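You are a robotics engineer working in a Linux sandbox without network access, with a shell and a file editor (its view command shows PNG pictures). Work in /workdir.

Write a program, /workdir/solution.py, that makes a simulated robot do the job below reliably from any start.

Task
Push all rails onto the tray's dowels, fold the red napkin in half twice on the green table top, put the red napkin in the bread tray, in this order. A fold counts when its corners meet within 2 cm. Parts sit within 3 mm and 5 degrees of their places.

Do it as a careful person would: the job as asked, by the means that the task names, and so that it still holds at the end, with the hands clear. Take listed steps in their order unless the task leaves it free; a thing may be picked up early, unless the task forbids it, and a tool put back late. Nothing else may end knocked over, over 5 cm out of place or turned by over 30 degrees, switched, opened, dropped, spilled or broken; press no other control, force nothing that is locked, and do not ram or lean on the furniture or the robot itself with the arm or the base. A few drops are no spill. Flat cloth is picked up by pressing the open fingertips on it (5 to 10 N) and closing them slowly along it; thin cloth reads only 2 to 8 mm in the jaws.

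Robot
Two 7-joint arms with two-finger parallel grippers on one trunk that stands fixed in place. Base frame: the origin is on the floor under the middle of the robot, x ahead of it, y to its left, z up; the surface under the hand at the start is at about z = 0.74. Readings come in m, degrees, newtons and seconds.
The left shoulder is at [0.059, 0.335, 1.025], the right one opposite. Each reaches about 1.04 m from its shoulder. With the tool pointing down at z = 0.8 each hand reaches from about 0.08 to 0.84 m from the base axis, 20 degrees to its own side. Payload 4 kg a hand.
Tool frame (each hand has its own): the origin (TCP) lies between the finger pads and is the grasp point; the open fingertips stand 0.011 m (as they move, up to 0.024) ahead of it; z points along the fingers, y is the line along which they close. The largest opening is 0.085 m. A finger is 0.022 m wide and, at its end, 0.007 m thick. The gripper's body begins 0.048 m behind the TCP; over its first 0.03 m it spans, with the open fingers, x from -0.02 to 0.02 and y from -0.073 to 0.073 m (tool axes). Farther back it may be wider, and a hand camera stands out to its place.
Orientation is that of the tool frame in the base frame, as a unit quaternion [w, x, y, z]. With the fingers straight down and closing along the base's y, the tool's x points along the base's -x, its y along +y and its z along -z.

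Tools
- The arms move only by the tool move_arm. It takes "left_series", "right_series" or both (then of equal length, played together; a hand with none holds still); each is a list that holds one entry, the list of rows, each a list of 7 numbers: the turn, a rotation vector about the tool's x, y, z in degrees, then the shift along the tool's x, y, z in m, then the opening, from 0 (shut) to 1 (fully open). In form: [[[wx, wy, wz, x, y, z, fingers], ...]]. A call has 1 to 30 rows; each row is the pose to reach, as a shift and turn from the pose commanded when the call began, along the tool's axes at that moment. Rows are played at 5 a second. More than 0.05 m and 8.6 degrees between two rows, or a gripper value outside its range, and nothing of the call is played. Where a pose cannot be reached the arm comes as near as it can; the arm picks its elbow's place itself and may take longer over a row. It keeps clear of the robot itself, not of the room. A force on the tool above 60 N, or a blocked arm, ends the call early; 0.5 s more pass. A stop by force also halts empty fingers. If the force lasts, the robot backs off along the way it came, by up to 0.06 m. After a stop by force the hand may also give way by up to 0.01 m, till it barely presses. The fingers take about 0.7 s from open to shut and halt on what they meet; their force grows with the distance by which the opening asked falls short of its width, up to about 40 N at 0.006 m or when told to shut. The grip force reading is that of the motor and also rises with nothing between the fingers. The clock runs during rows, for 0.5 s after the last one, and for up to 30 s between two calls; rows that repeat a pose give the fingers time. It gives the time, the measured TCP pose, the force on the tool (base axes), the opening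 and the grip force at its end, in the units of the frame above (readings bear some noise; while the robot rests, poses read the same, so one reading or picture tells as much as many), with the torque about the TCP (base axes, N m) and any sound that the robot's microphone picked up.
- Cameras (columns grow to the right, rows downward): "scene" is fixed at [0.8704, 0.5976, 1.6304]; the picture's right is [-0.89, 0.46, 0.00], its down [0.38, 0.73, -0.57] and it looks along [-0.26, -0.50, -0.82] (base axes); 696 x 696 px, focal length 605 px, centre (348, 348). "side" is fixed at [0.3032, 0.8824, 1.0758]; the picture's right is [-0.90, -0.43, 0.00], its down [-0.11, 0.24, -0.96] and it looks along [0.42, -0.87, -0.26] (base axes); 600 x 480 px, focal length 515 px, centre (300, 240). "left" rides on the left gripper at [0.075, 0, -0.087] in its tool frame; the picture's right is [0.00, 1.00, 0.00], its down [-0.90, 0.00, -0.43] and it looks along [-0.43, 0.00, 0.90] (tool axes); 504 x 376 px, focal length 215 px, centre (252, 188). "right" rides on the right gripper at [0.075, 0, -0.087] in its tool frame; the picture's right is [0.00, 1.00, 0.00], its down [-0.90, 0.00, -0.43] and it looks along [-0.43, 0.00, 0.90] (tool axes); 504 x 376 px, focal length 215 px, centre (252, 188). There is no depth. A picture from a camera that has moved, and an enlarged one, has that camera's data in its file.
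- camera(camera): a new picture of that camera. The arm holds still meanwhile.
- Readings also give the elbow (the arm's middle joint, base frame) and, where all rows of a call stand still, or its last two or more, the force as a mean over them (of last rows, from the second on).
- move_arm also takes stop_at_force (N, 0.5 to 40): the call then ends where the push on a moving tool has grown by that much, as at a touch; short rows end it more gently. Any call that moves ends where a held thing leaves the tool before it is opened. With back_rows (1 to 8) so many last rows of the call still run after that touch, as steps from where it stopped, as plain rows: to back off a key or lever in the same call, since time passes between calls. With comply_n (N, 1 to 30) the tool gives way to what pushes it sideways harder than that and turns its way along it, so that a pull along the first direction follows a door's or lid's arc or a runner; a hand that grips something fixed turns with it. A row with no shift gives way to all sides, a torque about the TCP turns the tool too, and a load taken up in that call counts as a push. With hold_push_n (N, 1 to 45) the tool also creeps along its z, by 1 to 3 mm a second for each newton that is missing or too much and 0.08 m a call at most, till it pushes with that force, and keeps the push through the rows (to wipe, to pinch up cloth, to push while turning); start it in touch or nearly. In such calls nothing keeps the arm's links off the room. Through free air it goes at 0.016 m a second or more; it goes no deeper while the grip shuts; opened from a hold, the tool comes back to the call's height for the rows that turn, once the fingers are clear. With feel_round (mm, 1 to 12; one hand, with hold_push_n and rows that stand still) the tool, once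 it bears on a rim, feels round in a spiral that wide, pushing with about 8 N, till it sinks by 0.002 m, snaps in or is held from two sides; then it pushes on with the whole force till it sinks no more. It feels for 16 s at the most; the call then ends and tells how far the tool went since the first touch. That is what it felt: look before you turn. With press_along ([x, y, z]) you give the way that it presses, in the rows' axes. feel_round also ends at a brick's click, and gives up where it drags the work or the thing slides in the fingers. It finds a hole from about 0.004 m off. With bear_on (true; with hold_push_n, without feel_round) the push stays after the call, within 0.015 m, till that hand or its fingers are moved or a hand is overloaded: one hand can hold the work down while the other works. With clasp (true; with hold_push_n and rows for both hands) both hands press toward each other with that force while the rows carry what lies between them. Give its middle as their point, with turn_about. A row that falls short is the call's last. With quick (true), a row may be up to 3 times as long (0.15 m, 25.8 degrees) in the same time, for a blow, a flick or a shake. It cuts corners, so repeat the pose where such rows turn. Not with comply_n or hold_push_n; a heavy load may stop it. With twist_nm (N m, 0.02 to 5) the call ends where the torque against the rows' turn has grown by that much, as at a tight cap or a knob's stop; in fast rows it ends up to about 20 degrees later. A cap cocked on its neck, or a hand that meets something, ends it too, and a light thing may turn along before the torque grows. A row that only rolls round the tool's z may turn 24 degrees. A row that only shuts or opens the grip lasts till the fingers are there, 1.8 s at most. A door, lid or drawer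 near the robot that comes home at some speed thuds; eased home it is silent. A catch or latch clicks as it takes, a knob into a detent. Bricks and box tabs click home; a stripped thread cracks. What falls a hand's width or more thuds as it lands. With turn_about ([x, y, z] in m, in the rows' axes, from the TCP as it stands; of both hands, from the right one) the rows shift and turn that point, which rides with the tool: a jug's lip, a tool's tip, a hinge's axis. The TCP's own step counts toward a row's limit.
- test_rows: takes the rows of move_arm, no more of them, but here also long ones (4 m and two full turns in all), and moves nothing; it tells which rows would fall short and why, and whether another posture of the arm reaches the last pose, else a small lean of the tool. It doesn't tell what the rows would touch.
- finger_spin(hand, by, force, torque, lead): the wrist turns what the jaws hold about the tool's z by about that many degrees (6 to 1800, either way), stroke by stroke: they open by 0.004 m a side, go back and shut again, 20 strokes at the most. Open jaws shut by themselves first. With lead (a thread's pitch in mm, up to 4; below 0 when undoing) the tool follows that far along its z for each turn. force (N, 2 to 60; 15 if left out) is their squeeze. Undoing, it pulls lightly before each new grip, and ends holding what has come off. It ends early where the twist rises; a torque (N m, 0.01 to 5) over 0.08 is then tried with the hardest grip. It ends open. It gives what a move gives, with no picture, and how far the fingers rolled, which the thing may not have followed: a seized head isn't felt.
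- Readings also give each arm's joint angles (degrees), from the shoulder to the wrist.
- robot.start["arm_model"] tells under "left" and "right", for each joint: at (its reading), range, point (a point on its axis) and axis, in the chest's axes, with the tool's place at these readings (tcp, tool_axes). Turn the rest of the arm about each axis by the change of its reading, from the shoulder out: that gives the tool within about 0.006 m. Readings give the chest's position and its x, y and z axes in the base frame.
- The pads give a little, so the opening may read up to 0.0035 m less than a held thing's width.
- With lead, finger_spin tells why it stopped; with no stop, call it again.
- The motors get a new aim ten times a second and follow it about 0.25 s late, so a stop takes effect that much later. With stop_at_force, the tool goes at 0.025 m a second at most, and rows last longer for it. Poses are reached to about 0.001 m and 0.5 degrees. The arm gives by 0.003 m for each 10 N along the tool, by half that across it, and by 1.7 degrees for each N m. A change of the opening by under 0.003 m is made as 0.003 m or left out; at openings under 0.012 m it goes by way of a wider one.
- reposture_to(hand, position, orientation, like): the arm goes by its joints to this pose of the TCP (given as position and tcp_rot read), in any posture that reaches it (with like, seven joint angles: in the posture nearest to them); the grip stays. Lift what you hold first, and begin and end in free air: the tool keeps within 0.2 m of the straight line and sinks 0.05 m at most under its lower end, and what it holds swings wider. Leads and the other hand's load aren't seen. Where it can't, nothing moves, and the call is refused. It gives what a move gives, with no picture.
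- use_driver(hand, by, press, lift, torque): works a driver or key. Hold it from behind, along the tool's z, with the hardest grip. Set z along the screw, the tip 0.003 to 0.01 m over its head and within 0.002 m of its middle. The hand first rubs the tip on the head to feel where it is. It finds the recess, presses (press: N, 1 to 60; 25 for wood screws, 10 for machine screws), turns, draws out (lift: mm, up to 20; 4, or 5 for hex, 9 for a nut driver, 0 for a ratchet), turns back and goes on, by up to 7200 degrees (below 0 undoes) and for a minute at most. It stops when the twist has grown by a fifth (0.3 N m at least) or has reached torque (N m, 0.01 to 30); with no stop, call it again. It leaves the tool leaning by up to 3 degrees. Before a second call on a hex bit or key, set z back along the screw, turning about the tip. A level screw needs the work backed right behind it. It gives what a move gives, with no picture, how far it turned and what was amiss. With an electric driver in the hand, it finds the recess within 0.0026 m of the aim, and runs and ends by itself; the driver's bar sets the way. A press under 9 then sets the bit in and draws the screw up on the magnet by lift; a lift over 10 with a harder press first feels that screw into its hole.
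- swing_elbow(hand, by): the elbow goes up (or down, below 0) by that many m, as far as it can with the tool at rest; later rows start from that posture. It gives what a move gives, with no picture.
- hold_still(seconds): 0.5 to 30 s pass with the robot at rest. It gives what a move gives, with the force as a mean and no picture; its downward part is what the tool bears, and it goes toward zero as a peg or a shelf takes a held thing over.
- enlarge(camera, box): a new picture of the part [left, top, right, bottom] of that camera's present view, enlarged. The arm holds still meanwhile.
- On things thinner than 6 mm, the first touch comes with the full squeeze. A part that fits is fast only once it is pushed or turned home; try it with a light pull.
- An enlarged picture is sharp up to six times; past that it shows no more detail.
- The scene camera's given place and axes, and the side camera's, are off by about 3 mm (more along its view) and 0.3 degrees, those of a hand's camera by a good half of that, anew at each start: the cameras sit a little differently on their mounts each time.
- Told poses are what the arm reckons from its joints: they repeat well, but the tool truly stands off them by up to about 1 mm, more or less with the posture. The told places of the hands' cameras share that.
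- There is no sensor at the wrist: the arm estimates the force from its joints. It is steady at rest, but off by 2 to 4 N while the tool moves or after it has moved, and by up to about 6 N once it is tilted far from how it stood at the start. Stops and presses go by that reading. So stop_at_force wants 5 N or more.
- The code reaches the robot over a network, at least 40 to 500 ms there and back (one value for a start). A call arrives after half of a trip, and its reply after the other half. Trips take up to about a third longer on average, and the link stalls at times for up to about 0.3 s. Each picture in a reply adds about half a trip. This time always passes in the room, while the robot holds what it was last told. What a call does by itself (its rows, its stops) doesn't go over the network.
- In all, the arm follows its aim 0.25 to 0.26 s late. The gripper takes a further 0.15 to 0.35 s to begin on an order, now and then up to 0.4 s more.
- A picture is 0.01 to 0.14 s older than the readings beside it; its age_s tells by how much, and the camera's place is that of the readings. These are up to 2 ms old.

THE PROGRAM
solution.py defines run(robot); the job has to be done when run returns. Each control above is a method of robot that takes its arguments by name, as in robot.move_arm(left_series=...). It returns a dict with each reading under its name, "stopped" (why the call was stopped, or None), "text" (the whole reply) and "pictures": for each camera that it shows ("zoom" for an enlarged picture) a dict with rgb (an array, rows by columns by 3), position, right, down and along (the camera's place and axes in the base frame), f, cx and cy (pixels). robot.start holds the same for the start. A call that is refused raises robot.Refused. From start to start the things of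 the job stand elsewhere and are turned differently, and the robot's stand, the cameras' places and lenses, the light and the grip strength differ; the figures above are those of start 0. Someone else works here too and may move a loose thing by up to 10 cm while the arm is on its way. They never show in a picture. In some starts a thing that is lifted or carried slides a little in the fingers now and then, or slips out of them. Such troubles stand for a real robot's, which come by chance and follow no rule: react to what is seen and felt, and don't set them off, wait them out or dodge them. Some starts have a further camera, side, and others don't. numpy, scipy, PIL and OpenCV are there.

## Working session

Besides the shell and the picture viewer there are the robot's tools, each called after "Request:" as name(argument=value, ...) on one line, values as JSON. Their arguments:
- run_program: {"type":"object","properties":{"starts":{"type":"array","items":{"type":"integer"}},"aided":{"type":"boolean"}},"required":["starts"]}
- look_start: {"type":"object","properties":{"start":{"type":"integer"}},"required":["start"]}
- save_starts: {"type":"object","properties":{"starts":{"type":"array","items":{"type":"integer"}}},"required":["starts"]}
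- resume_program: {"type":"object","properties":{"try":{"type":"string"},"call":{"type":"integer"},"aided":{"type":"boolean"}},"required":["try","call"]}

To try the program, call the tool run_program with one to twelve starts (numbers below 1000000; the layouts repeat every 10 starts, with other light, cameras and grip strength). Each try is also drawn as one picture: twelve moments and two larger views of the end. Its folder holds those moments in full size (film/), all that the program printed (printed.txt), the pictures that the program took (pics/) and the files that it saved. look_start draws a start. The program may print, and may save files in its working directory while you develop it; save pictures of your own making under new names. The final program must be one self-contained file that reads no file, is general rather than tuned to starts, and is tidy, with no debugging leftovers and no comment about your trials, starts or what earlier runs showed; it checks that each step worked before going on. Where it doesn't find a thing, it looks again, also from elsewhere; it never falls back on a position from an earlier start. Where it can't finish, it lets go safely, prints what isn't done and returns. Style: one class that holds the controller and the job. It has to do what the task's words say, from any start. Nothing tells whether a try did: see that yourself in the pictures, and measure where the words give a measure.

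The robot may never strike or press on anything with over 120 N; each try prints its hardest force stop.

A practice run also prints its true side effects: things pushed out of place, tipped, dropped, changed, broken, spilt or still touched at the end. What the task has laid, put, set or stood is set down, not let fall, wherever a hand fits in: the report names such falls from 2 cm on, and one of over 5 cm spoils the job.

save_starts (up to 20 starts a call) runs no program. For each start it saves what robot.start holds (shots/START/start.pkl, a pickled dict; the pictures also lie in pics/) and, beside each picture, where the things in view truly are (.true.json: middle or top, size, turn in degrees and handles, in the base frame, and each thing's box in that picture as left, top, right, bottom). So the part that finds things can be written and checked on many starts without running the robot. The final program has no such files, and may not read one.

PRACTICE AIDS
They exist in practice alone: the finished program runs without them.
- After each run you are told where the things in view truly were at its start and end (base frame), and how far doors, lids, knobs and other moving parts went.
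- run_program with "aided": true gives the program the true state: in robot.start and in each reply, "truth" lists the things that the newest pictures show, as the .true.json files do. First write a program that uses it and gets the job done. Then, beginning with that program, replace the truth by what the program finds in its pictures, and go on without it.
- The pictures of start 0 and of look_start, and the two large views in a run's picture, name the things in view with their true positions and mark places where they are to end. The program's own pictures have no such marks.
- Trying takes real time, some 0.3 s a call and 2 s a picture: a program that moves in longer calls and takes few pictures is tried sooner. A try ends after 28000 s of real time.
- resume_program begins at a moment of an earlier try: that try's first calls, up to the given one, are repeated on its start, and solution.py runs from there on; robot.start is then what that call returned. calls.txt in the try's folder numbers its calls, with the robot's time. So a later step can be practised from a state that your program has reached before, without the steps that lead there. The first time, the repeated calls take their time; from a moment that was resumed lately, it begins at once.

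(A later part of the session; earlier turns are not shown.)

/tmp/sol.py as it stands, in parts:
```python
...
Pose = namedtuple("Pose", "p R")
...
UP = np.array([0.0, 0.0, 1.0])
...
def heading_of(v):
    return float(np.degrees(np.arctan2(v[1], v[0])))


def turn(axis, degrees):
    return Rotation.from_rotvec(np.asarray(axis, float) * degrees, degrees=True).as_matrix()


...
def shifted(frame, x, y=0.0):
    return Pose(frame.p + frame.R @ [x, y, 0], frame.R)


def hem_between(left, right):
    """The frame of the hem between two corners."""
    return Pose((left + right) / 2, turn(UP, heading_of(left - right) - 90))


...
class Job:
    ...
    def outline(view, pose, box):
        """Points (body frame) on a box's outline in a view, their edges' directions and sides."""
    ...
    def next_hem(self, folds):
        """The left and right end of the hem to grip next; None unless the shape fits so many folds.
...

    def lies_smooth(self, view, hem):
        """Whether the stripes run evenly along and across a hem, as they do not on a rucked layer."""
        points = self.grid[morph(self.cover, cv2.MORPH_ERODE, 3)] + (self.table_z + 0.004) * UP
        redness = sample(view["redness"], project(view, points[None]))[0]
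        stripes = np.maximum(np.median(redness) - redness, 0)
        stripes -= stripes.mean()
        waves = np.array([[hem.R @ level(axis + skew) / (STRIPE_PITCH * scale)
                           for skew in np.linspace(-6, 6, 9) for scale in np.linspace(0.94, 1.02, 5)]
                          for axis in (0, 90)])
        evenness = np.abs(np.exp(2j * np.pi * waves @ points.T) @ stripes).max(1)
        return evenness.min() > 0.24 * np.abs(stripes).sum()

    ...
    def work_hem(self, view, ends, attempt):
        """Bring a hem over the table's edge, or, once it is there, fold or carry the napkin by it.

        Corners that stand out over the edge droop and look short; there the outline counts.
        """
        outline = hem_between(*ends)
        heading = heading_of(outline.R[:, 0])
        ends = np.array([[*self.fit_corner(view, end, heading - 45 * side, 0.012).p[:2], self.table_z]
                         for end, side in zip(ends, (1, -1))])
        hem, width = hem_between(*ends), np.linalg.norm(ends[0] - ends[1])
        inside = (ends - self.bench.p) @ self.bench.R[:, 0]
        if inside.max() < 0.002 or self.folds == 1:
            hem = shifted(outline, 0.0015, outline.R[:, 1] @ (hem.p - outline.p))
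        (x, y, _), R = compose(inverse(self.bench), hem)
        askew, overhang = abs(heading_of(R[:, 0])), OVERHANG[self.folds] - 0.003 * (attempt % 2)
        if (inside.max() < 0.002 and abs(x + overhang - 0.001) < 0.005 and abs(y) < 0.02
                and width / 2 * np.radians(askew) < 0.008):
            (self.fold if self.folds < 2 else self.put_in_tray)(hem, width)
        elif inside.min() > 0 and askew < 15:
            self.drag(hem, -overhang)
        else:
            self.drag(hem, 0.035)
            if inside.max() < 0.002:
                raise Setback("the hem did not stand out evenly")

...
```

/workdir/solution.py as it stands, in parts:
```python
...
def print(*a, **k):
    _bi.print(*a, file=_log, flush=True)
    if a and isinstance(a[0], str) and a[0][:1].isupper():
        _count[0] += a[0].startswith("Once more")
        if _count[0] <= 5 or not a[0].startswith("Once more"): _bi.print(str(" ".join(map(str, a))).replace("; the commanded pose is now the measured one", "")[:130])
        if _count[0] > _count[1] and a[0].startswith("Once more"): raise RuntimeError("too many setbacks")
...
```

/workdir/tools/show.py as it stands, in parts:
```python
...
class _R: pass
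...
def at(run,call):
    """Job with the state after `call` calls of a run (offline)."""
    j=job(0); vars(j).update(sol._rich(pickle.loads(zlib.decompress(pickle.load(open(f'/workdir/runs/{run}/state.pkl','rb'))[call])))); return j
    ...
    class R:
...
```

View /tmp/m.png

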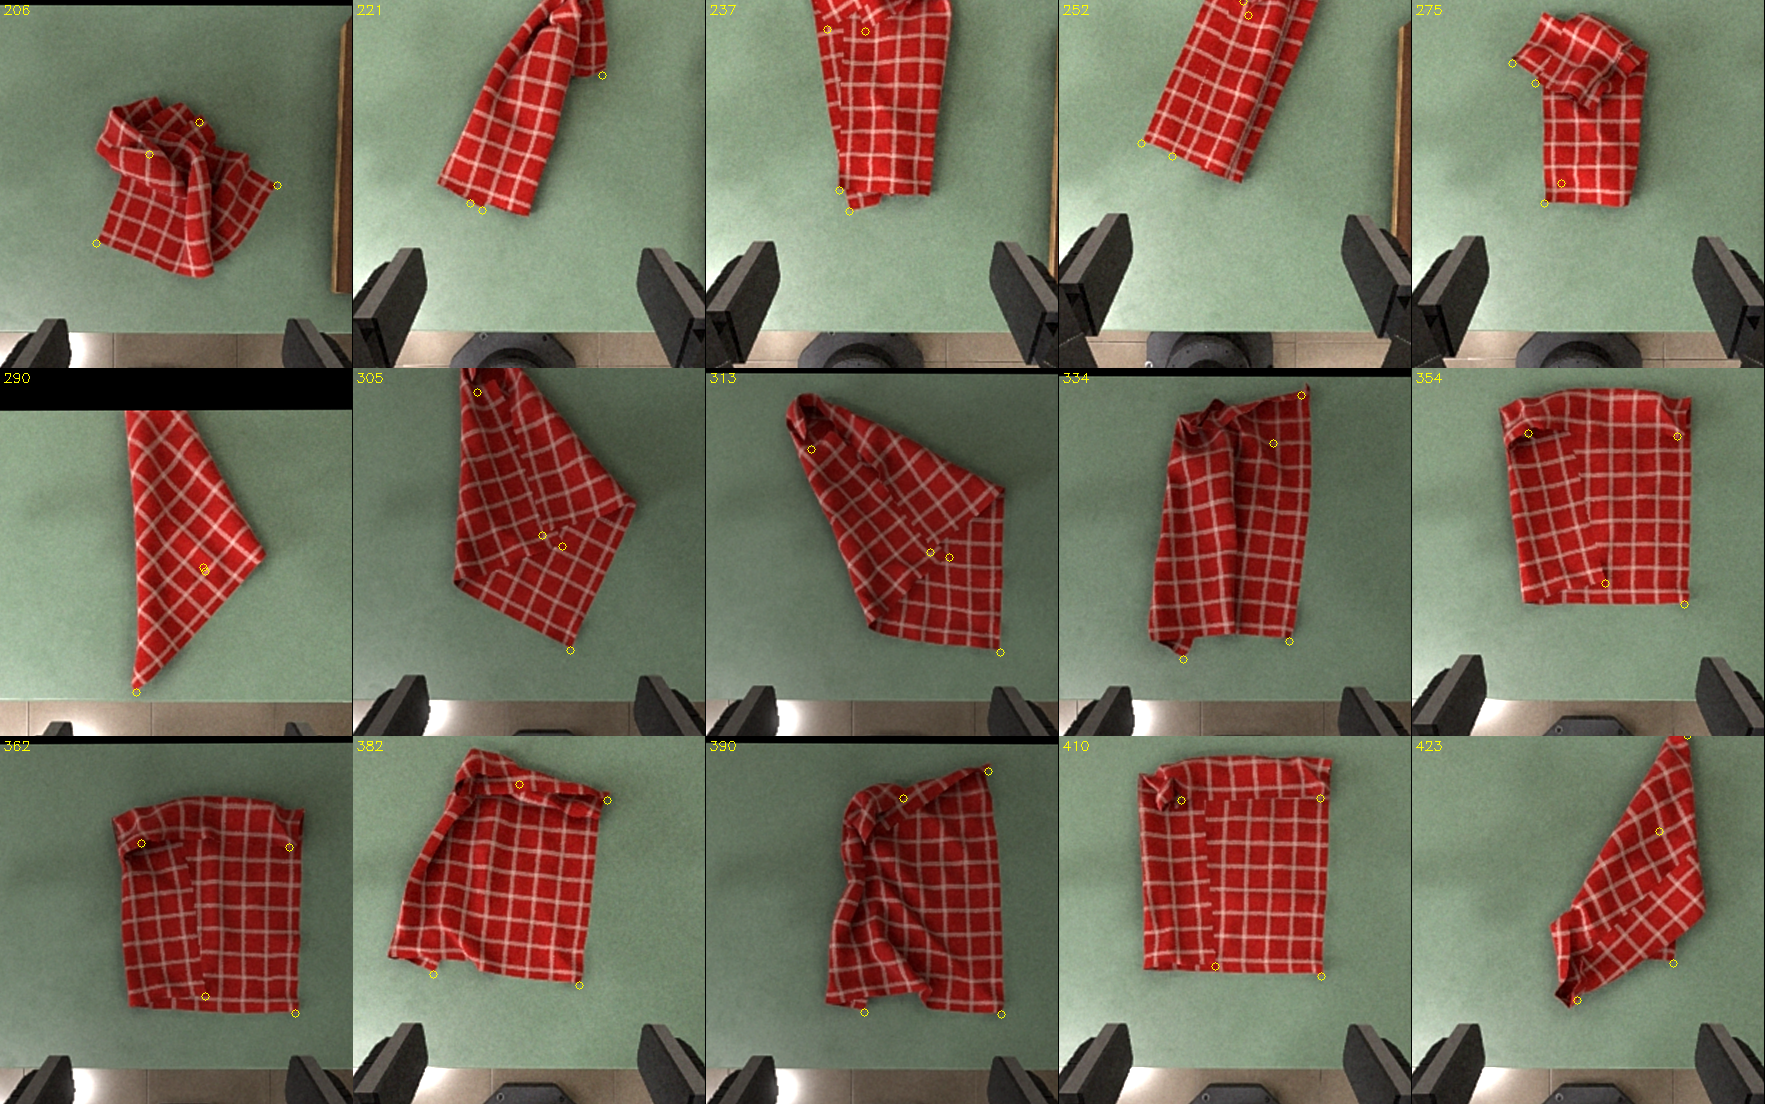

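```bash
cd /workdir; python3 - <<'E'
p='src/e_cloth.py'; s=open(p).read()
s=s.replace('''    def lies_smooth(self, view, hem):''','''    def ruled(self, hem):
        """The frame of a ruler that is laid against the outline in the middle of a hem."""
        frames = [Pose(hem.p, turn(UP, skew) @ hem.R) for skew in np.linspace(-5, 5, 41)]
        depths = [np.sort((self.grid[self.cover] - p) @ R[:, 0])[:15].mean() for p, R in frames]
        return shifted(frames[np.argmax(depths)], max(depths))

    def lies_smooth(self, view, hem):''')
s=s.replace('''            hem = shifted(outline, 0.0015, outline.R[:, 1] @ (hem.p - outline.p))
''','''            outline = shifted(outline, 0.0015) if self.folds else self.ruled(outline)
            hem = shifted(outline, 0.0, outline.R[:, 1] @ (hem.p - outline.p))
''')
open(p,'w').write(s)
E
tools/build.sh "" /tmp/sol.py; cat > /tmp/f6.py <<'E'
import sys; sys.path.insert(0,'/workdir/tools')
from show import *
for run,call in (('091_start145',236),('091_start144',215),('084_start120',216),('091_start154',266)):
    j=at(run,call); o=hem_between(*j.next_hem(0)); r=j.ruled(o); print(run,o.p.round(4),round(heading_of(o.R[:,0]),1),r.p.round(4),round(heading_of(r.R[:,0]),1))
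E
python3 /tmp/f6.py; tools/build.sh ""; awk 'length>105' solution.py | wc -l; wc -l solution.py; python3 -m pyflakes solution.py 2>&1 | head; cp -r src /tmp/src_092
```

```text
091_start145 [0.4797 0.0015 0.74  ] -1.9 [0.4829 0.0014 0.74  ] -0.4
091_start144 [ 4.797e-01 -7.000e-04  7.400e-01] -1.0 [ 4.822e-01 -7.000e-04  7.400e-01] -0.5
084_start120 [ 0.482 -0.005  0.74 ] -0.0 [ 0.482 -0.005  0.74 ] -0.0
091_start154 [0.478 0.    0.74 ] 0.0 [ 0.4791 -0.      0.74  ] -1.7
0
1723 solution.py
python3.13: No module named pyflakes
```

```bash
cd /workdir; cat src/b_motion.py src/z_run.py
```

```text
    # ------------------------------------------------------------------ motion

    def pose(self, hand):
        w, x, y, z = self.now[hand + "_tcp_rot"]
        return Pose(np.array(self.now[hand + "_position"], float),
                    Rotation.from_quat([x, y, z, w]).as_matrix())

    def gap(self, hand):
        return self.now[hand + "_finger_gap"]

    @staticmethod
    def spare_reach(hand, p, R):
        """How much farther from the shoulder the wrist could be at this pose."""
        return REACH - np.linalg.norm(p - WRIST * R[:, 2] - SHOULDER[hand], axis=-1)

    def command(self, control, **arguments):
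        """Call one of the robot's controls and keep its readings."""
        try:
            self.now = getattr(self.robot, control)(**arguments)
        except self.robot.Refused as refusal:
            raise Setback(str(refusal)) from None

    def plan(self, paths, step, rows):
        """Poses and openings, row by row, along each hand's ways. The wrist never winds up."""
        state, plans = {}, {hand: [] for hand in paths}
        for hand in paths:
            swing, heading = swing_and_heading(self.aim[hand].R)
            bend, roll = self.now[hand + "_joint angles"][5:]
            wrist = -SIDE[hand] * roll if bend > 0 else 0.0
            state[hand] = np.r_[self.aim[hand].p, swing, wrist + wrap(heading - wrist),
                                self.opening[hand]]
        for leg in range(max(map(len, paths.values()))):
            goals, count = {}, rows
            for hand, ways in paths.items():
                way = ways[leg] if leg < len(ways) else Way()
                goal = goals[hand] = state[hand].copy()
                if way.p is not None:
                    goal[:3] = way.p
                if way.R is not None:
                    goal[3:6], goal[6] = swing_and_heading(way.R)
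                if way.opening is not None:
                    goal[7] = way.opening
                change = goal - state[hand]
                angle = np.linalg.norm(change[3:6]) + abs(change[6])
                count = max(count, int(np.ceil(np.linalg.norm(change[:3]) / step - 1e-6)),
                            int(np.ceil(angle / 8.4 - 1e-6)))
            for hand in paths:
                for s in np.linspace(state[hand], goals[hand], count + 1)[1:]:
                    plans[hand].append((Pose(s[:3], turn(s[3:6], 1) @ tool(s[6])), s[7]))
            state = goals
        return plans

    def play(self, paths, step=0.045, rows=1, settle=0, **options):
        """Move hands through their ways together. True if `stop_at_force` met something."""
        plans = {hand: plan + plan[-1:] * settle
                 for hand, plan in self.plan(paths, step, rows).items()}
        while any(plans.values()):
            series = {hand: [[*map(float, rotvec(self.aim[hand].R.T @ pose.R)),
                              *map(float, self.aim[hand].R.T @ (pose.p - self.aim[hand].p)),
                              float(np.clip(opening, 0, 1))] for pose, opening in plan[:30]]
                      for hand, plan in plans.items()}
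            count = min(next((i for i, row in enumerate(part) if np.linalg.norm(row[:3]) > 170),
                             len(part)) for part in series.values())
            self.command("move_arm", **options,
                         **{hand + "_series": [part[:count]] for hand, part in series.items()})
            stopped, short = self.now["stopped"], "out of reach" in self.now["text"]
            for hand, plan in plans.items():
                self.aim[hand], self.opening[hand] = plan[count - 1]
                if stopped or short or "hold_push_n" in options:
                    self.aim[hand] = self.pose(hand)
                del plan[:count]
            if stopped and "stop_at_force" in options and "as much as was asked" in stopped:
                return True
            if stopped and ("feel_round" not in options or SLIPPED in stopped):
                raise Setback(stopped)
            if short:
                break
        return False

    def move(self, hand, p=None, R=None, opening=None, **options):
        return self.play({hand: [Way(p, R, opening)]}, **options)

    def shift(self, hand, by, **options):
        return self.move(hand, self.aim[hand].p + by, **options)

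    def reposture(self, hand, goal):
        """Take an empty, raised hand to a pose by the arm's joints, into an easy posture."""
        x, y, z, w = map(float, Rotation.from_matrix(goal.R).as_quat())
        self.command("reposture_to", hand=hand, position=[*map(float, goal.p)],
                     orientation=[w, x, y, z], like=EASY_POSTURE)
        self.aim[hand] = self.pose(hand)

    def ease_arm(self, hand):
        """Turn a flipped wrist back, or raise an elbow that has drifted aside, if there is a way."""
        p, R = self.pose(hand)
        aside = unit(np.cross(UP, p - WRIST * R[:, 2] - SHOULDER[hand]))
        with suppress(Setback):
            if self.now[hand + "_joint angles"][5] < 0:
                self.reposture(hand, self.aim[hand])
            elif abs(aside @ (self.now[hand + "_elbow"] - SHOULDER[hand])) > 0.1:
                self.command("swing_elbow", hand=hand, by=0.4)

    def travel(self, paths, **options):
        """Move through free air and make sure that the hands arrive; idle arms are eased.

        An empty, raised hand that is held up twice goes on by a change of the arm's posture.
        """
        for attempt in range(3):
            self.play(paths, **options)
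            for hand in HANDS:
                if self.opening[hand] > 0.95 and self.aim[hand].p[2] > self.table_z + 0.2:
                    self.ease_arm(hand)
            short = {}
            for hand, ways in paths.items():
                goal = Pose(*(next((way[i] for way in ways[::-1] if way[i] is not None),
                                   self.aim[hand][i]) for i in (0, 1)))
                there = self.pose(hand)
                if (np.linalg.norm(there.p - goal.p) > 0.004
                        or np.linalg.norm(rotvec(there.R.T @ goal.R)) > 1.5):
                    self.aim[hand], short[hand] = there, [Way(*goal)]
                    if (attempt == 1 and self.opening[hand] > 0.1
                            and min(there.p[2], goal.p[2]) > self.table_z + 0.09):
                        self.reposture(hand, goal)
            if not short:
                return
            paths = short
        raise Setback("the %s hand does not get to its place" % " and ".join(paths))

    def trim(self, hand, goal, tolerance=0.0004):
        """Bring the measured pose onto the goal, in free air."""
        for _ in range(3):
            there, aim = self.pose(hand), self.aim[hand]
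            if (np.linalg.norm((goal.p - there.p) * [1, 1, 0.4]) < tolerance
                    and np.linalg.norm(rotvec(there.R.T @ goal.R)) < 0.25):
                return
            self.move(hand, aim.p + goal.p - there.p, goal.R @ there.R.T @ aim.R,
                      step=0.02, settle=1)

    def rise(self, hand, height):
        """The way straight up to a height above the table, if the hand is lower."""
        p = self.aim[hand].p
        return Way(np.r_[p[:2], max(p[2], self.table_z + height)])

    # ------------------------------------------------------------------ the job

    def confirm_rails(self):
        self.check_slots(self.view_tray())
        if len(self.seated) < len(SLOTS):
            raise Setback("a rail is no longer seen on its dowels")

    def clear_hands(self):
        """Set down what is held, and raise the open hands."""
        def raise_hands():
            self.play({hand: [self.rise(hand, 0.2), Way(opening=1.0)] for hand in HANDS})

        for step in (self.let_go if self.bench is None else self.let_go_of_napkin, raise_hands):
            try:
                step()
            except Setback as setback:
                print("While letting go:", setback)

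    def run(self):
        steps = [("pushing the rails onto the dowels", self.build_tray),
                 ("folding the napkin and putting it in the tray", self.fold_and_place_napkin),
                 ("the last check of the rails", self.confirm_rails)]
        try:
            while steps:
                steps[0][1]()
                del steps[0]
            print("The rails are on their dowels, and the folded napkin lies in the tray.")
        except Setback as setback:
            print("Stopped, since %s. Not done: %s." % (setback, "; ".join(name for name, _ in steps)))
        finally:
            self.clear_hands()


def run(robot):
    Job(robot).run()
```

Request:
run_program(starts=[300,301,302,303,304,305,306,307,308,309,314,319])

```text
start 300: the program ran to its end; ended at 688 s after 357 calls; force stops 0; side effects: none; picture: runs/092_start300/film.png
truly, at the start (base frame, m): short tray rail middle [0.644, 0.134, 0.755], turned 4.0 degrees; short tray rail middle [0.663, 0.295, 0.755], turned -179.0 degrees; short tray rail middle [0.706, 0.21, 0.755], turned 12.0 degrees; long tray rail middle [0.709, 0.053, 0.755], turned 8.0 degrees; long tray rail middle [0.765, 0.38, 0.755], turned 3.0 degrees; red napkin middle [0.696, -0.08, 0.758], its own corners [[0.727, -0.055, 0.741], [0.767, -0.117, 0.759], [0.688, -0.214, 0.741], [0.616, 0.012, 0.741]], 32% lying open; green table top top [0.77, -0.08, 0.74], turned -90.0 degrees; bread tray inside top [0.675, -0.415, 0.752], turned -90.0 degrees; bread tray middle [0.71, -0.415, 0.758], turned -90.0 degrees
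truly, at the end (base frame, m): short tray rail middle [0.867, -0.428, 0.767], turned -92.0 degrees; short tray rail middle [0.556, -0.415, 0.767], turned 88.0 degrees; short tray rail middle [0.796, -0.425, 0.767], turned -92.0 degrees; long tray rail middle [0.707, -0.548, 0.767], turned -2.0 degrees; long tray rail middle [0.717, -0.296, 0.767], turned -2.0 degrees; red napkin middle [0.674, -0.417, 0.754], its own corners [[0.75, -0.339, 0.753], [0.753, -0.342, 0.756], [0.751, -0.337, 0.757], [0.751, -0.338, 0.754]], 26% lying open; green table top top [0.77, -0.08, 0.74], turned -90.0 degrees; bread tray inside top [0.676, -0.42, 0.752], turned -92.0 degrees; bread tray middle [0.712, -0.422, 0.758], turned -92.0 degrees
Once more: stopped in row 22 (right hand): the held thing left the tool; the commanded pose is now the measured one
Once more: stopped in row 4 (right hand): the held thing left the tool; the commanded pose is now the measured one
The rails are on their dowels, and the folded napkin lies in the tray.

start 301: the program ran to its end; ended at 680 s after 347 calls; force stops 0; side effects: none; picture: runs/092_start301/film.png
truly, at the start (base frame, m): short tray rail middle [0.658, 0.085, 0.755], turned -162.0 degrees; short tray rail middle [0.747, 0.191, 0.755], turned 179.0 degrees; short tray rail middle [0.71, 0.241, 0.755], turned 0.0 degrees; long tray rail middle [0.72, 0.303, 0.755], turned -8.0 degrees; long tray rail middle [0.691, 0.423, 0.755], turned -13.0 degrees; red napkin middle [0.696, -0.08, 0.758], its own corners [[0.727, -0.055, 0.741], [0.767, -0.117, 0.759], [0.688, -0.214, 0.741], [0.616, 0.012, 0.741]], 32% lying open; green table top top [0.77, -0.08, 0.74], turned -90.0 degrees; bread tray inside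 top [0.675, -0.415, 0.752], turned -90.0 degrees; bread tray middle [0.71, -0.415, 0.758], turned -90.0 degrees
truly, at the end (base frame, m): short tray rail middle [0.864, -0.427, 0.767], turned 88.0 degrees; short tray rail middle [0.793, -0.424, 0.767], turned 88.0 degrees; short tray rail middle [0.553, -0.416, 0.767], turned -92.0 degrees; long tray rail middle [0.705, -0.548, 0.767], turned -2.0 degrees; long tray rail middle [0.713, -0.295, 0.767], turned -2.0 degrees; red napkin middle [0.675, -0.42, 0.754], its own corners [[0.752, -0.342, 0.753], [0.752, -0.341, 0.757], [0.752, -0.342, 0.756], [0.748, -0.339, 0.754]], 26% lying open; green table top top [0.77, -0.08, 0.74], turned -90.0 degrees; bread tray inside top [0.673, -0.42, 0.752], turned -92.0 degrees; bread tray middle [0.708, -0.421, 0.758], turned -92.0 degrees
Once more: stopped in row 22 (right hand): the held thing left the tool; the commanded pose is now the measured one
The rails are on their dowels, and the folded napkin lies in the tray.

start 302: the program ran to its end; ended at 665 s after 393 calls; force stops 0; side effects: none; picture: runs/092_start302/film.png
truly, at the start (base frame, m): short tray rail middle [0.731, 0.133, 0.755], turned 172.0 degrees; short tray rail middle [0.701, 0.193, 0.755], turned 5.0 degrees; short tray rail middle [0.691, 0.261, 0.755], turned 3.0 degrees; long tray rail middle [0.739, 0.313, 0.755], turned -2.0 degrees; long tray rail middle [0.78, 0.397, 0.755], turned 9.0 degrees; red napkin middle [0.689, -0.113, 0.753], its own corners [[0.724, -0.092, 0.74], [0.78, -0.139, 0.757], [0.687, -0.262, 0.741], [0.578, -0.015, 0.741]], 38% lying open; green table top top [0.77, -0.08, 0.74], turned -90.0 degrees; bread tray inside top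 [0.675, -0.415, 0.752], turned -90.0 degrees; bread tray middle [0.71, -0.415, 0.758], turned -90.0 degrees
truly, at the end (base frame, m): short tray rail middle [0.868, -0.431, 0.767], turned 87.0 degrees; short tray rail middle [0.797, -0.428, 0.767], turned -93.0 degrees; short tray rail middle [0.557, -0.416, 0.767], turned -93.0 degrees; long tray rail middle [0.707, -0.549, 0.767], turned -3.0 degrees; long tray rail middle [0.718, -0.298, 0.767], turned -3.0 degrees; red napkin middle [0.68, -0.413, 0.754], its own corners [[0.761, -0.339, 0.753], [0.761, -0.34, 0.758], [0.762, -0.338, 0.757], [0.759, -0.337, 0.755]], 26% lying open; green table top top [0.77, -0.08, 0.74], turned -90.0 degrees; bread tray inside top [0.677, -0.422, 0.752], turned -93.0 degrees; bread tray middle [0.713, -0.423, 0.758], turned -93.0 degrees
Once more: stopped in row 5 (left hand): the held thing left the tool; the commanded pose is now the measured one
Once more: the jaws did not close on the rail
Once more: stopped in row 6 (left hand): the held thing left the tool; the commanded pose is now the measured one
Once more: stopped in row 9 (left hand): the held thing left the tool; the commanded pose is now the measured one
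The rails are on their dowels, and the folded napkin lies in the tray.

start 303: the program ran to its end; ended at 639 s after 336 calls; force stops 0; side effects: none; picture: runs/092_start303/film.png
truly, at the start (base frame, m): short tray rail middle [0.714, 0.057, 0.755], turned 26.0 degrees; short tray rail middle [0.641, 0.372, 0.755], turned -151.0 degrees; short tray rail middle [0.694, 0.165, 0.755], turned 12.0 degrees; long tray rail middle [0.701, 0.235, 0.755], turned -4.0 degrees; long tray rail middle [0.726, 0.281, 0.755], turned -1.0 degrees; red napkin middle [0.696, -0.13, 0.758], its own corners [[0.727, -0.105, 0.741], [0.767, -0.167, 0.759], [0.688, -0.264, 0.741], [0.616, -0.038, 0.741]], 32% lying open; green table top top [0.77, -0.13, 0.74], turned -90.0 degrees; bread tray inside top [0.675, -0.465, 0.752], turned -90.0 degrees; bread tray middle [0.71, -0.465, 0.758], turned -90.0 degrees
truly, at the end (base frame, m): short tray rail middle [0.869, -0.474, 0.767], turned -91.0 degrees; short tray rail middle [0.557, -0.465, 0.767], turned 88.0 degrees; short tray rail middle [0.798, -0.472, 0.767], turned -92.0 degrees; long tray rail middle [0.709, -0.596, 0.767], turned -2.0 degrees; long tray rail middle [0.717, -0.344, 0.767], turned -2.0 degrees; red napkin middle [0.678, -0.469, 0.754], its own corners [[0.756, -0.391, 0.755], [0.759, -0.394, 0.754], [0.757, -0.396, 0.753], [0.757, -0.396, 0.758]], 26% lying open; green table top top [0.77, -0.13, 0.74], turned -90.0 degrees; bread tray inside top [0.677, -0.469, 0.752], turned -92.0 degrees; bread tray middle [0.713, -0.47, 0.758], turned -92.0 degrees
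Once more: the lower edge does not lie flat
The rails are on their dowels, and the folded napkin lies in the tray.

start 304: the program ran to its end; ended at 535 s after 318 calls; force stops 0; side effects: none; picture: runs/092_start304/film.png
truly, at the start (base frame, m): short tray rail middle [0.707, -0.051, 0.755], turned -1.0 degrees; short tray rail middle [0.811, 0.026, 0.755], turned 6.0 degrees; short tray rail middle [0.693, 0.123, 0.755], turned -167.0 degrees; long tray rail middle [0.71, 0.189, 0.755], turned 0.0 degrees; long tray rail middle [0.777, 0.321, 0.755], turned 2.0 degrees; red napkin middle [0.634, -0.218, 0.755], its own corners [[0.674, -0.182, 0.741], [0.724, -0.252, 0.76], [0.641, -0.31, 0.741], [0.537, -0.122, 0.742]], 36% lying open; green table top top [0.77, -0.18, 0.74], turned -90.0 degrees; bread tray inside top [0.675, -0.515, 0.752], turned -90.0 degrees; bread tray middle [0.71, -0.515, 0.758], turned -90.0 degrees
truly, at the end (base frame, m): short tray rail middle [0.87, -0.527, 0.767], turned -92.0 degrees; short tray rail middle [0.559, -0.514, 0.767], turned -92.0 degrees; short tray rail middle [0.8, -0.524, 0.767], turned 87.0 degrees; long tray rail middle [0.71, -0.646, 0.767], turned -2.0 degrees; long tray rail middle [0.719, -0.394, 0.767], turned -2.0 degrees; red napkin middle [0.68, -0.517, 0.755], its own corners [[0.759, -0.441, 0.754], [0.752, -0.435, 0.757], [0.759, -0.44, 0.755], [0.761, -0.44, 0.753]], 25% lying open; green table top top [0.77, -0.18, 0.74], turned -90.0 degrees; bread tray inside top [0.679, -0.519, 0.752], turned -92.0 degrees; bread tray middle [0.715, -0.52, 0.758], turned -92.0 degrees
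The rails are on their dowels, and the folded napkin lies in the tray.

start 305: the program ran to its end; ended at 604 s after 307 calls; force stops 0; side effects: none; picture: runs/092_start305/film.png
truly, at the start (base frame, m): short tray rail middle [0.709, 0.079, 0.755], turned 175.0 degrees; short tray rail middle [0.717, 0.154, 0.755], turned 12.0 degrees; short tray rail middle [0.645, 0.233, 0.755], turned 3.0 degrees; long tray rail middle [0.736, 0.31, 0.755], turned -7.0 degrees; long tray rail middle [0.739, 0.38, 0.755], turned 176.0 degrees; red napkin middle [0.696, -0.08, 0.758], its own corners [[0.727, -0.055, 0.741], [0.767, -0.117, 0.759], [0.688, -0.214, 0.741], [0.616, 0.012, 0.741]], 32% lying open; green table top top [0.77, -0.08, 0.74], turned -90.0 degrees; bread tray inside top [0.675, -0.415, 0.752], turned -90.0 degrees
truly, at the end (base frame, m): short tray rail middle [0.863, -0.424, 0.767], turned 87.0 degrees; short tray rail middle [0.792, -0.421, 0.767], turned -93.0 degrees; short tray rail middle [0.552, -0.409, 0.767], turned -93.0 degrees; long tray rail middle [0.701, -0.542, 0.767], turned -3.0 degrees; long tray rail middle [0.713, -0.29, 0.767], turned 177.0 degrees; red napkin middle [0.676, -0.406, 0.754], its own corners [[0.758, -0.334, 0.753], [0.756, -0.333, 0.759], [0.757, -0.331, 0.758], [0.757, -0.331, 0.757]], 26% lying open; green table top top [0.77, -0.08, 0.74], turned -90.0 degrees; bread tray inside top [0.672, -0.415, 0.752], turned -93.0 degrees; bread tray middle [0.707, -0.416, 0.758], turned -93.0 degrees
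The rails are on their dowels, and the folded napkin lies in the tray.

start 306: the program ran to its end; ended at 653 s after 341 calls; force stops 0; side effects: none; picture: runs/092_start306/film.png
truly, at the start (base frame, m): short tray rail middle [0.667, 0.16, 0.755], turned -16.0 degrees; short tray rail middle [0.724, 0.508, 0.755], turned -177.0 degrees; short tray rail middle [0.641, 0.263, 0.755], turned -17.0 degrees; long tray rail middle [0.741, 0.343, 0.755], turned 4.0 degrees; long tray rail middle [0.71, 0.387, 0.755], turned 0.0 degrees; red napkin middle [0.696, -0.03, 0.758], its own corners [[0.727, -0.005, 0.741], [0.767, -0.067, 0.759], [0.688, -0.164, 0.741], [0.616, 0.062, 0.741]], 32% lying open; green table top top [0.77, -0.03, 0.74], turned -90.0 degrees; bread tray inside top [0.675, -0.365, 0.752], turned -90.0 degrees; bread tray middle [0.71, -0.365, 0.758], turned -90.0 degrees
truly, at the end (base frame, m): short tray rail middle [0.865, -0.371, 0.767], turned -91.0 degrees; short tray rail middle [0.553, -0.364, 0.767], turned 89.0 degrees; short tray rail middle [0.794, -0.369, 0.767], turned -91.0 degrees; long tray rail middle [0.705, -0.493, 0.767], turned -1.0 degrees; long tray rail middle [0.712, -0.242, 0.767], turned -1.0 degrees; red napkin middle [0.674, -0.366, 0.754], its own corners [[0.756, -0.291, 0.753], [0.753, -0.292, 0.758], [0.752, -0.288, 0.757], [0.754, -0.289, 0.753]], 26% lying open; green table top top [0.77, -0.03, 0.74], turned -90.0 degrees; bread tray inside top [0.673, -0.366, 0.752], turned -91.0 degrees; bread tray middle [0.709, -0.367, 0.758], turned -91.0 degrees
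Once more: the rail has slid far in the fingers
The rails are on their dowels, and the folded napkin lies in the tray.

start 307: the program ran to its end; ended at 612 s after 335 calls; force stops 0; side effects: none; picture: runs/092_start307/film.png
truly, at the start (base frame, m): short tray rail middle [0.693, 0.104, 0.755], turned 164.0 degrees; short tray rail middle [0.675, 0.19, 0.755], turned -2.0 degrees; short tray rail middle [0.747, 0.251, 0.755], turned -2.0 degrees; long tray rail middle [0.733, 0.306, 0.755], turned 4.0 degrees; long tray rail middle [0.815, 0.382, 0.755], turned -7.0 degrees; red napkin middle [0.659, -0.129, 0.753], its own corners [[0.69, -0.109, 0.741], [0.746, -0.174, 0.756], [0.667, -0.251, 0.742], [0.57, -0.011, 0.741]], 35% lying open; green table top top [0.77, -0.08, 0.74], turned -90.0 degrees; bread tray inside top [0.675, -0.415, 0.752], turned -90.0 degrees; bread tray middle [0.71, -0.415, 0.758], turned -90.0 degrees
truly, at the end (base frame, m): short tray rail middle [0.866, -0.427, 0.767], turned 88.0 degrees; short tray rail middle [0.795, -0.425, 0.767], turned -92.0 degrees; short tray rail middle [0.555, -0.414, 0.767], turned -92.0 degrees; long tray rail middle [0.706, -0.547, 0.767], turned -2.0 degrees; long tray rail middle [0.716, -0.295, 0.767], turned -2.0 degrees; red napkin middle [0.679, -0.417, 0.754], its own corners [[0.758, -0.34, 0.753], [0.754, -0.341, 0.758], [0.757, -0.338, 0.758], [0.758, -0.338, 0.757]], 25% lying open; green table top top [0.77, -0.08, 0.74], turned -90.0 degrees; bread tray inside top [0.675, -0.419, 0.752], turned -92.0 degrees; bread tray middle [0.711, -0.421, 0.758], turned -92.0 degrees
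Once more: stopped in row 6 (left hand): the held thing left the tool; the commanded pose is now the measured one
Once more: stopped in row 4 (right hand): the held thing left the tool; the commanded pose is now the measured one
The rails are on their dowels, and the folded napkin lies in the tray.

start 308: the program ran to its end; ended at 597 s after 351 calls; force stops 0; side effects: none; picture: runs/092_start308/film.png
truly, at the start (base frame, m): short tray rail middle [0.71, 0.095, 0.755], turned 0.0 degrees; short tray rail middle [0.72, 0.144, 0.755], turned -171.0 degrees; short tray rail middle [0.688, 0.043, 0.755], turned -9.0 degrees; long tray rail middle [0.752, 0.25, 0.755], turned -5.0 degrees; long tray rail middle [0.729, 0.364, 0.755], turned 176.0 degrees; red napkin middle [0.696, -0.13, 0.758], its own corners [[0.727, -0.105, 0.741], [0.767, -0.167, 0.759], [0.688, -0.264, 0.741], [0.616, -0.038, 0.741]], 32% lying open; green table top top [0.77, -0.13, 0.74], turned -90.0 degrees; bread tray inside top [0.675, -0.465, 0.752], turned -90.0 degrees; bread tray middle [0.71, -0.465, 0.758], turned -90.0 degrees
truly, at the end (base frame, m): short tray rail middle [0.798, -0.476, 0.767], turned -93.0 degrees; short tray rail middle [0.558, -0.464, 0.767], turned 87.0 degrees; short tray rail middle [0.869, -0.479, 0.767], turned -93.0 degrees; long tray rail middle [0.707, -0.597, 0.767], turned -3.0 degrees; long tray rail middle [0.72, -0.346, 0.767], turned 177.0 degrees; red napkin middle [0.686, -0.465, 0.754], its own corners [[0.767, -0.393, 0.753], [0.765, -0.391, 0.757], [0.768, -0.39, 0.756], [0.769, -0.391, 0.754]], 26% lying open; green table top top [0.77, -0.13, 0.74], turned -90.0 degrees; bread tray inside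 top [0.678, -0.47, 0.752], turned -93.0 degrees; bread tray middle [0.713, -0.471, 0.758], turned -93.0 degrees
Once more: stopped in row 8 (left hand): the held thing left the tool; the commanded pose is now the measured one
Once more: stopped in row 4 (left hand): the held thing left the tool; the commanded pose is now the measured one
Once more: stopped in row 9 (left hand): the held thing left the tool; the commanded pose is now the measured one
Once more: the hem did not stand out evenly
The rails are on their dowels, and the folded napkin lies in the tray.

start 309: the program ran to its end; ended at 637 s after 313 calls; force stops 0; side effects: none; picture: runs/092_start309/film.png
truly, at the start (base frame, m): short tray rail middle [0.71, 0.145, 0.755], turned 0.0 degrees; short tray rail middle [0.691, 0.04, 0.755], turned -176.0 degrees; short tray rail middle [0.672, 0.185, 0.755], turned -2.0 degrees; long tray rail middle [0.744, 0.265, 0.755], turned -6.0 degrees; long tray rail middle [0.692, 0.431, 0.755], turned -175.0 degrees; red napkin middle [0.696, -0.126, 0.754], its own corners [[0.732, -0.104, 0.741], [0.778, -0.134, 0.766], [0.67, -0.257, 0.741], [0.6, -0.018, 0.741]], 37% lying open; green table top top [0.77, -0.08, 0.74], turned -90.0 degrees; bread tray inside top [0.675, -0.415, 0.752], turned -90.0 degrees
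truly, at the end (base frame, m): short tray rail middle [0.797, -0.424, 0.767], turned -92.0 degrees; short tray rail middle [0.868, -0.428, 0.767], turned 88.0 degrees; short tray rail middle [0.557, -0.415, 0.767], turned -92.0 degrees; long tray rail middle [0.707, -0.547, 0.767], turned -2.0 degrees; long tray rail middle [0.718, -0.295, 0.767], turned 178.0 degrees; red napkin middle [0.678, -0.415, 0.754], its own corners [[0.758, -0.34, 0.753], [0.756, -0.339, 0.757], [0.756, -0.337, 0.754], [0.753, -0.336, 0.753]], 25% lying open; green table top top [0.77, -0.08, 0.74], turned -90.0 degrees; bread tray inside top [0.677, -0.42, 0.752], turned -92.0 degrees; bread tray middle [0.713, -0.421, 0.758], turned -92.0 degrees
Once more: the jaws did not close on the rail
The rails are on their dowels, and the folded napkin lies in the tray.

start 314: the program ran to its end; ended at 1442 s after 701 calls; force stops 0; side effects: none; picture: runs/092_start314/film.png
truly, at the start (base frame, m): short tray rail middle [0.707, -0.051, 0.755], turned -1.0 degrees; short tray rail middle [0.811, 0.026, 0.755], turned 6.0 degrees; short tray rail middle [0.693, 0.123, 0.755], turned -167.0 degrees; long tray rail middle [0.71, 0.189, 0.755], turned 0.0 degrees; long tray rail middle [0.777, 0.321, 0.755], turned 2.0 degrees; red napkin middle [0.634, -0.218, 0.755], its own corners [[0.674, -0.182, 0.741], [0.724, -0.252, 0.76], [0.641, -0.31, 0.741], [0.537, -0.122, 0.742]], 36% lying open; green table top top [0.77, -0.18, 0.74], turned -90.0 degrees; bread tray inside top [0.675, -0.515, 0.752], turned -90.0 degrees; bread tray middle [0.71, -0.515, 0.758], turned -90.0 degrees
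truly, at the end (base frame, m): short tray rail middle [0.863, -0.522, 0.767], turned -91.0 degrees; short tray rail middle [0.552, -0.515, 0.767], turned -91.0 degrees; short tray rail middle [0.792, -0.521, 0.767], turned 89.0 degrees; long tray rail middle [0.705, -0.644, 0.767], turned -1.0 degrees; long tray rail middle [0.711, -0.392, 0.767], turned -1.0 degrees; red napkin middle [0.672, -0.515, 0.755], its own corners [[0.75, -0.439, 0.759], [0.746, -0.436, 0.753], [0.747, -0.433, 0.756], [0.749, -0.435, 0.757]], 25% lying open; green table top top [0.77, -0.18, 0.74], turned -90.0 degrees; bread tray inside top [0.672, -0.518, 0.752], turned -91.0 degrees; bread tray middle [0.708, -0.519, 0.758], turned -91.0 degrees
Once more: stopped in row 4 (left hand): the held thing left the tool; the commanded pose is now the measured one
Once more: stopped in row 4 (left hand): the held thing left the tool; the commanded pose is now the measured one
Once more: stopped in row 5 (left hand): the held thing left the tool; the commanded pose is now the measured one
Once more: the fold's corners do not meet
Once more: the napkin has left the tool
The rails are on their dowels, and the folded napkin lies in the tray.

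start 319: the program ran to its end; ended at 697 s after 388 calls; force stops 0; side effects: none; picture: runs/092_start319/film.png
truly, at the start (base frame, m): short tray rail middle [0.71, 0.145, 0.755], turned 0.0 degrees; short tray rail middle [0.691, 0.04, 0.755], turned -176.0 degrees; short tray rail middle [0.672, 0.185, 0.755], turned -2.0 degrees; long tray rail middle [0.744, 0.265, 0.755], turned -6.0 degrees; long tray rail middle [0.692, 0.431, 0.755], turned -175.0 degrees; red napkin middle [0.696, -0.126, 0.754], its own corners [[0.732, -0.104, 0.741], [0.778, -0.134, 0.766], [0.67, -0.257, 0.741], [0.6, -0.018, 0.741]], 37% lying open; green table top top [0.77, -0.08, 0.74], turned -90.0 degrees; bread tray inside top [0.675, -0.415, 0.752], turned -90.0 degrees
truly, at the end (base frame, m): short tray rail middle [0.796, -0.424, 0.767], turned -92.0 degrees; short tray rail middle [0.867, -0.427, 0.767], turned 88.0 degrees; short tray rail middle [0.556, -0.415, 0.767], turned -92.0 degrees; long tray rail middle [0.706, -0.546, 0.767], turned -2.0 degrees; long tray rail middle [0.717, -0.295, 0.767], turned 178.0 degrees; red napkin middle [0.68, -0.421, 0.755], its own corners [[0.759, -0.346, 0.753], [0.758, -0.344, 0.76], [0.759, -0.343, 0.757], [0.758, -0.344, 0.753]], 26% lying open; green table top top [0.77, -0.08, 0.74], turned -90.0 degrees; bread tray inside top [0.676, -0.419, 0.752], turned -92.0 degrees; bread tray middle [0.712, -0.421, 0.758], turned -92.0 degrees
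Once more: stopped in row 6 (right hand): the held thing left the tool; the commanded pose is now the measured one
Once more: stopped in row 8 (left hand): the held thing left the tool; the commanded pose is now the measured one
Once more: the hem is bunched in the jaws
The rails are on their dowels, and the folded napkin lies in the tray.
```

```bash
cd /workdir; cp solution.py solution_092.py; ls runs/092_start314 runs/092_start314/film; cat tools/ends.py; cat runs/092_start314/printed.txt | head -20
```

```text
runs/092_start314:
calls.txt
film
film.png
pics
printed.txt
solution.py

runs/092_start314/film:
00_0s.png
01_38s.png
02_95s.png
03_155s.png
04_222s.png
05_342s.png
06_486s.png
07_602s.png
08_746s.png
09_977s.png
10_1203s.png
11_1442s.png
"""tools/ends.py RUN...: the last large view of each run, cropped"""
import sys,glob; sys.path.insert(0,'/workdir/tools')
from PIL import Image, ImageDraw
import numpy as np
runs=sorted(sum((glob.glob(f'/workdir/runs/{a}*') for a in sys.argv[1:]),[]))
ims=[]
for r in runs:
    p=sorted(glob.glob(r+'/pics/*right*.png'))[-1]
    im=Image.open(p).convert('RGB').crop((152,10,352,240)).resize((360,414),Image.LANCZOS)
    a=np.asarray(im).astype(float); a=np.clip(a*min(3,110/a.mean()),0,255); im=Image.fromarray(a.astype('uint8'))
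    ImageDraw.Draw(im).text((4,4),r.split('/')[-1],fill=(255,255,0)); ims.append(im)
W=min(5,len(ims)); S=Image.new('RGB',(360*W,414*((len(ims)+W-1)//W)))
for i,im in enumerate(ims): S.paste(im,(360*(i%W),414*(i//W)))
S.save('/tmp/m.png')
Once more: stopped in row 4 (left hand): the held thing left the tool; the commanded pose is now the measured one
Once more: stopped in row 4 (left hand): the held thing left the tool; the commanded pose is now the measured one
Once more: stopped in row 5 (left hand): the held thing left the tool; the commanded pose is now the measured one
Once more: the fold's corners do not meet
Once more: the napkin has left the tool
The rails are on their dowels, and the folded napkin lies in the tray.
```

View /workdir/runs/092_start314/film.png

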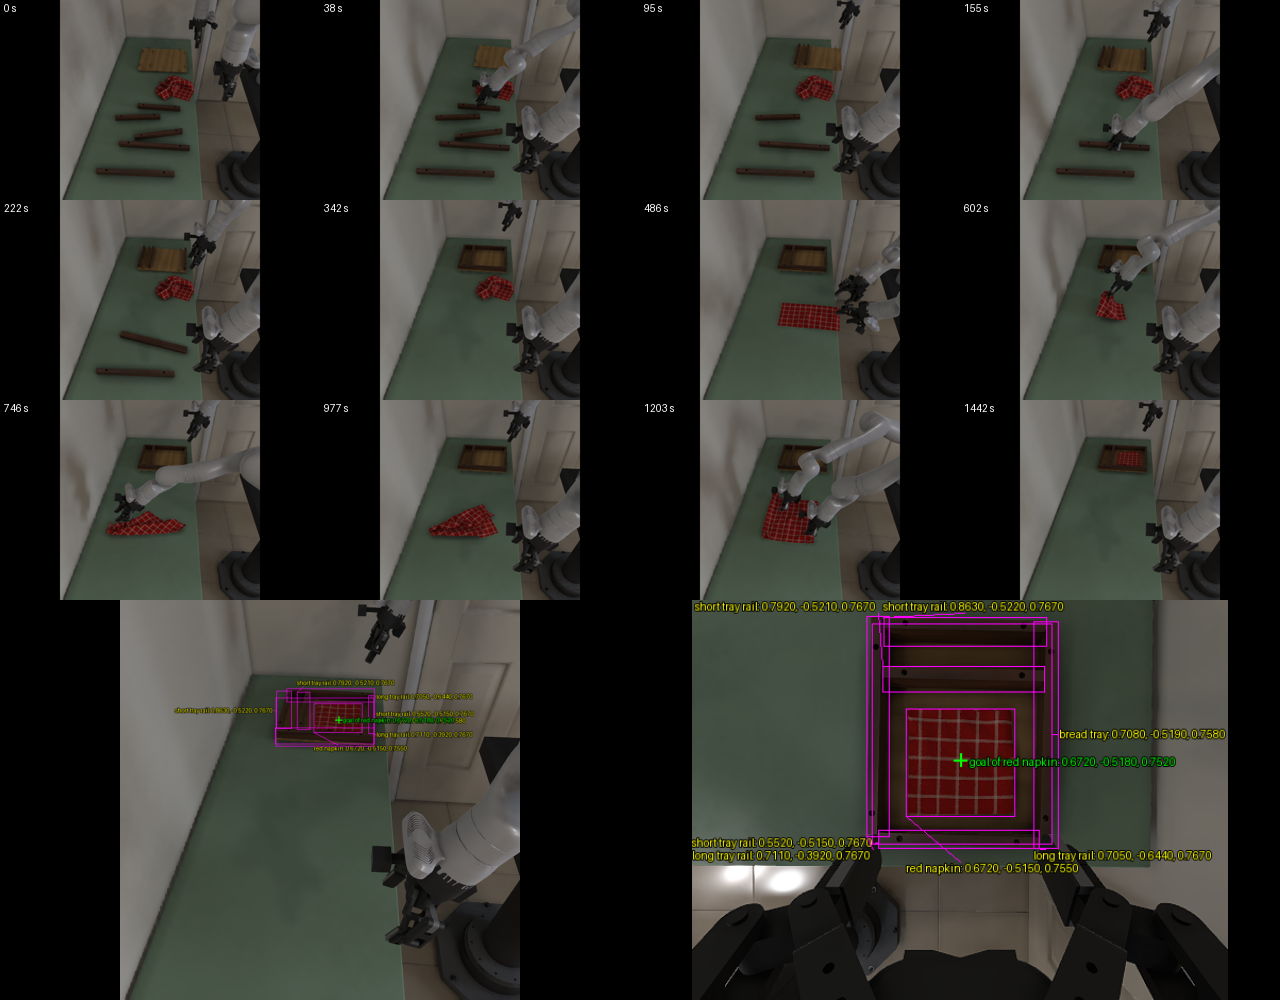

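```bash
cd /workdir; cat > /tmp/chk.py <<'E'
import numpy as np
R={300:([[.867,-.428],[.556,-.415],[.796,-.425],[.707,-.548],[.717,-.296]],[.712,-.422],[[0.75,-0.339,0.753],[0.753,-0.342,0.756],[0.751,-0.337,0.757],[0.751,-0.338,0.754]]),
301:([[.864,-.427],[.553,-.416],[.793,-.424],[.705,-.548],[.713,-.295]],[.708,-.421],[[0.752,-0.342,0.753],[0.752,-0.341,0.757],[0.752,-0.342,0.756],[0.748,-0.339,0.754]]),
302:([[.868,-.431],[.557,-.416],[.797,-.428],[.707,-.549],[.718,-.298]],[.713,-.423],[[0.761,-0.339,0.753],[0.761,-0.34,0.758],[0.762,-0.338,0.757],[0.759,-0.337,0.755]]),
303:([[.869,-.474],[.557,-.465],[.798,-.472],[.709,-.596],[.717,-.344]],[.713,-.47],[[0.756,-0.391,0.755],[0.759,-0.394,0.754],[0.757,-0.396,0.753],[0.757,-0.396,0.758]]),
304:([[.87,-.527],[.559,-.514],[.8,-.524],[.71,-.646],[.719,-.394]],[.715,-.52],[[0.759,-0.441,0.754],[0.752,-0.435,0.757],[0.759,-0.44,0.755],[0.761,-0.44,0.753]]),
305:([[.863,-.424],[.552,-.409],[.792,-.421],[.701,-.542],[.713,-.29]],[.707,-.416],[[0.758,-0.334,0.753],[0.756,-0.333,0.759],[0.757,-0.331,0.758],[0.757,-0.331,0.757]]),
306:([[.865,-.371],[.553,-.364],[.794,-.369],[.705,-.493],[.712,-.242]],[.709,-.367],[[0.756,-0.291,0.753],[0.753,-0.292,0.758],[0.752,-0.288,0.757],[0.754,-0.289,0.753]]),
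307:([[.866,-.427],[.555,-.414],[.795,-.425],[.706,-.547],[.716,-.295]],[.711,-.421],[[0.758,-0.34,0.753],[0.754,-0.341,0.758],[0.757,-0.338,0.758],[0.758,-0.338,0.757]]),
308:([[.869,-.479],[.558,-.464],[.798,-.476],[.707,-.597],[.72,-.346]],[.713,-.471],[[0.767,-0.393,0.753],[0.765,-0.391,0.757],[0.768,-0.39,0.756],[0.769,-0.391,0.754]]),
309:([[.868,-.428],[.557,-.415],[.797,-.424],[.707,-.547],[.718,-.295]],[.713,-.421],[[0.758,-0.34,0.753],[0.756,-0.339,0.757],[0.756,-0.337,0.754],[0.753,-0.336,0.753]]),
314:([[.863,-.522],[.552,-.515],[.792,-.521],[.705,-.644],[.711,-.392]],[.708,-.519],[[0.75,-0.439,0.759],[0.746,-0.436,0.753],[0.747,-0.433,0.756],[0.749,-0.435,0.757]]),
319:([[.867,-.427],[.556,-.415],[.796,-.424],[.706,-.546],[.717,-.295]],[.712,-.421],[[0.759,-0.346,0.753],[0.758,-0.344,0.76],[0.759,-0.343,0.757],[0.758,-0.344,0.753]])}
S=np.array([[.156,0],[-.156,0],[.085,0],[0,-.126],[0,.126]])
for k,(r,t,c) in R.items():
    d=np.array(r)-t; a=np.arctan2(*(d[0]-d[1])[::-1]); Q=np.array([[np.cos(a),-np.sin(a)],[np.sin(a),np.cos(a)]])
    c=np.array(c); print(k,'rail off mm %.1f'%(1000*np.linalg.norm(d@Q-S,axis=1).max()),'corners mm %.1f'%(1000*np.linalg.norm(c[:,None]-c,axis=-1).max()))
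E
python3 /tmp/chk.py; python3 tools/ends.py 092
```

```text
300 rail off mm 1.1 corners mm 5.5
301 rail off mm 1.8 corners mm 5.4
302 rail off mm 1.4 corners mm 5.1
303 rail off mm 0.5 corners mm 5.9
304 rail off mm 1.3 corners mm 11.0
305 rail off mm 1.0 corners mm 6.4
306 rail off mm 1.2 corners mm 6.4
307 rail off mm 1.0 corners mm 6.5
308 rail off mm 1.3 corners mm 5.0
309 rail off mm 1.1 corners mm 6.4
314 rail off mm 1.1 corners mm 7.8
319 rail off mm 1.5 corners mm 7.3
```

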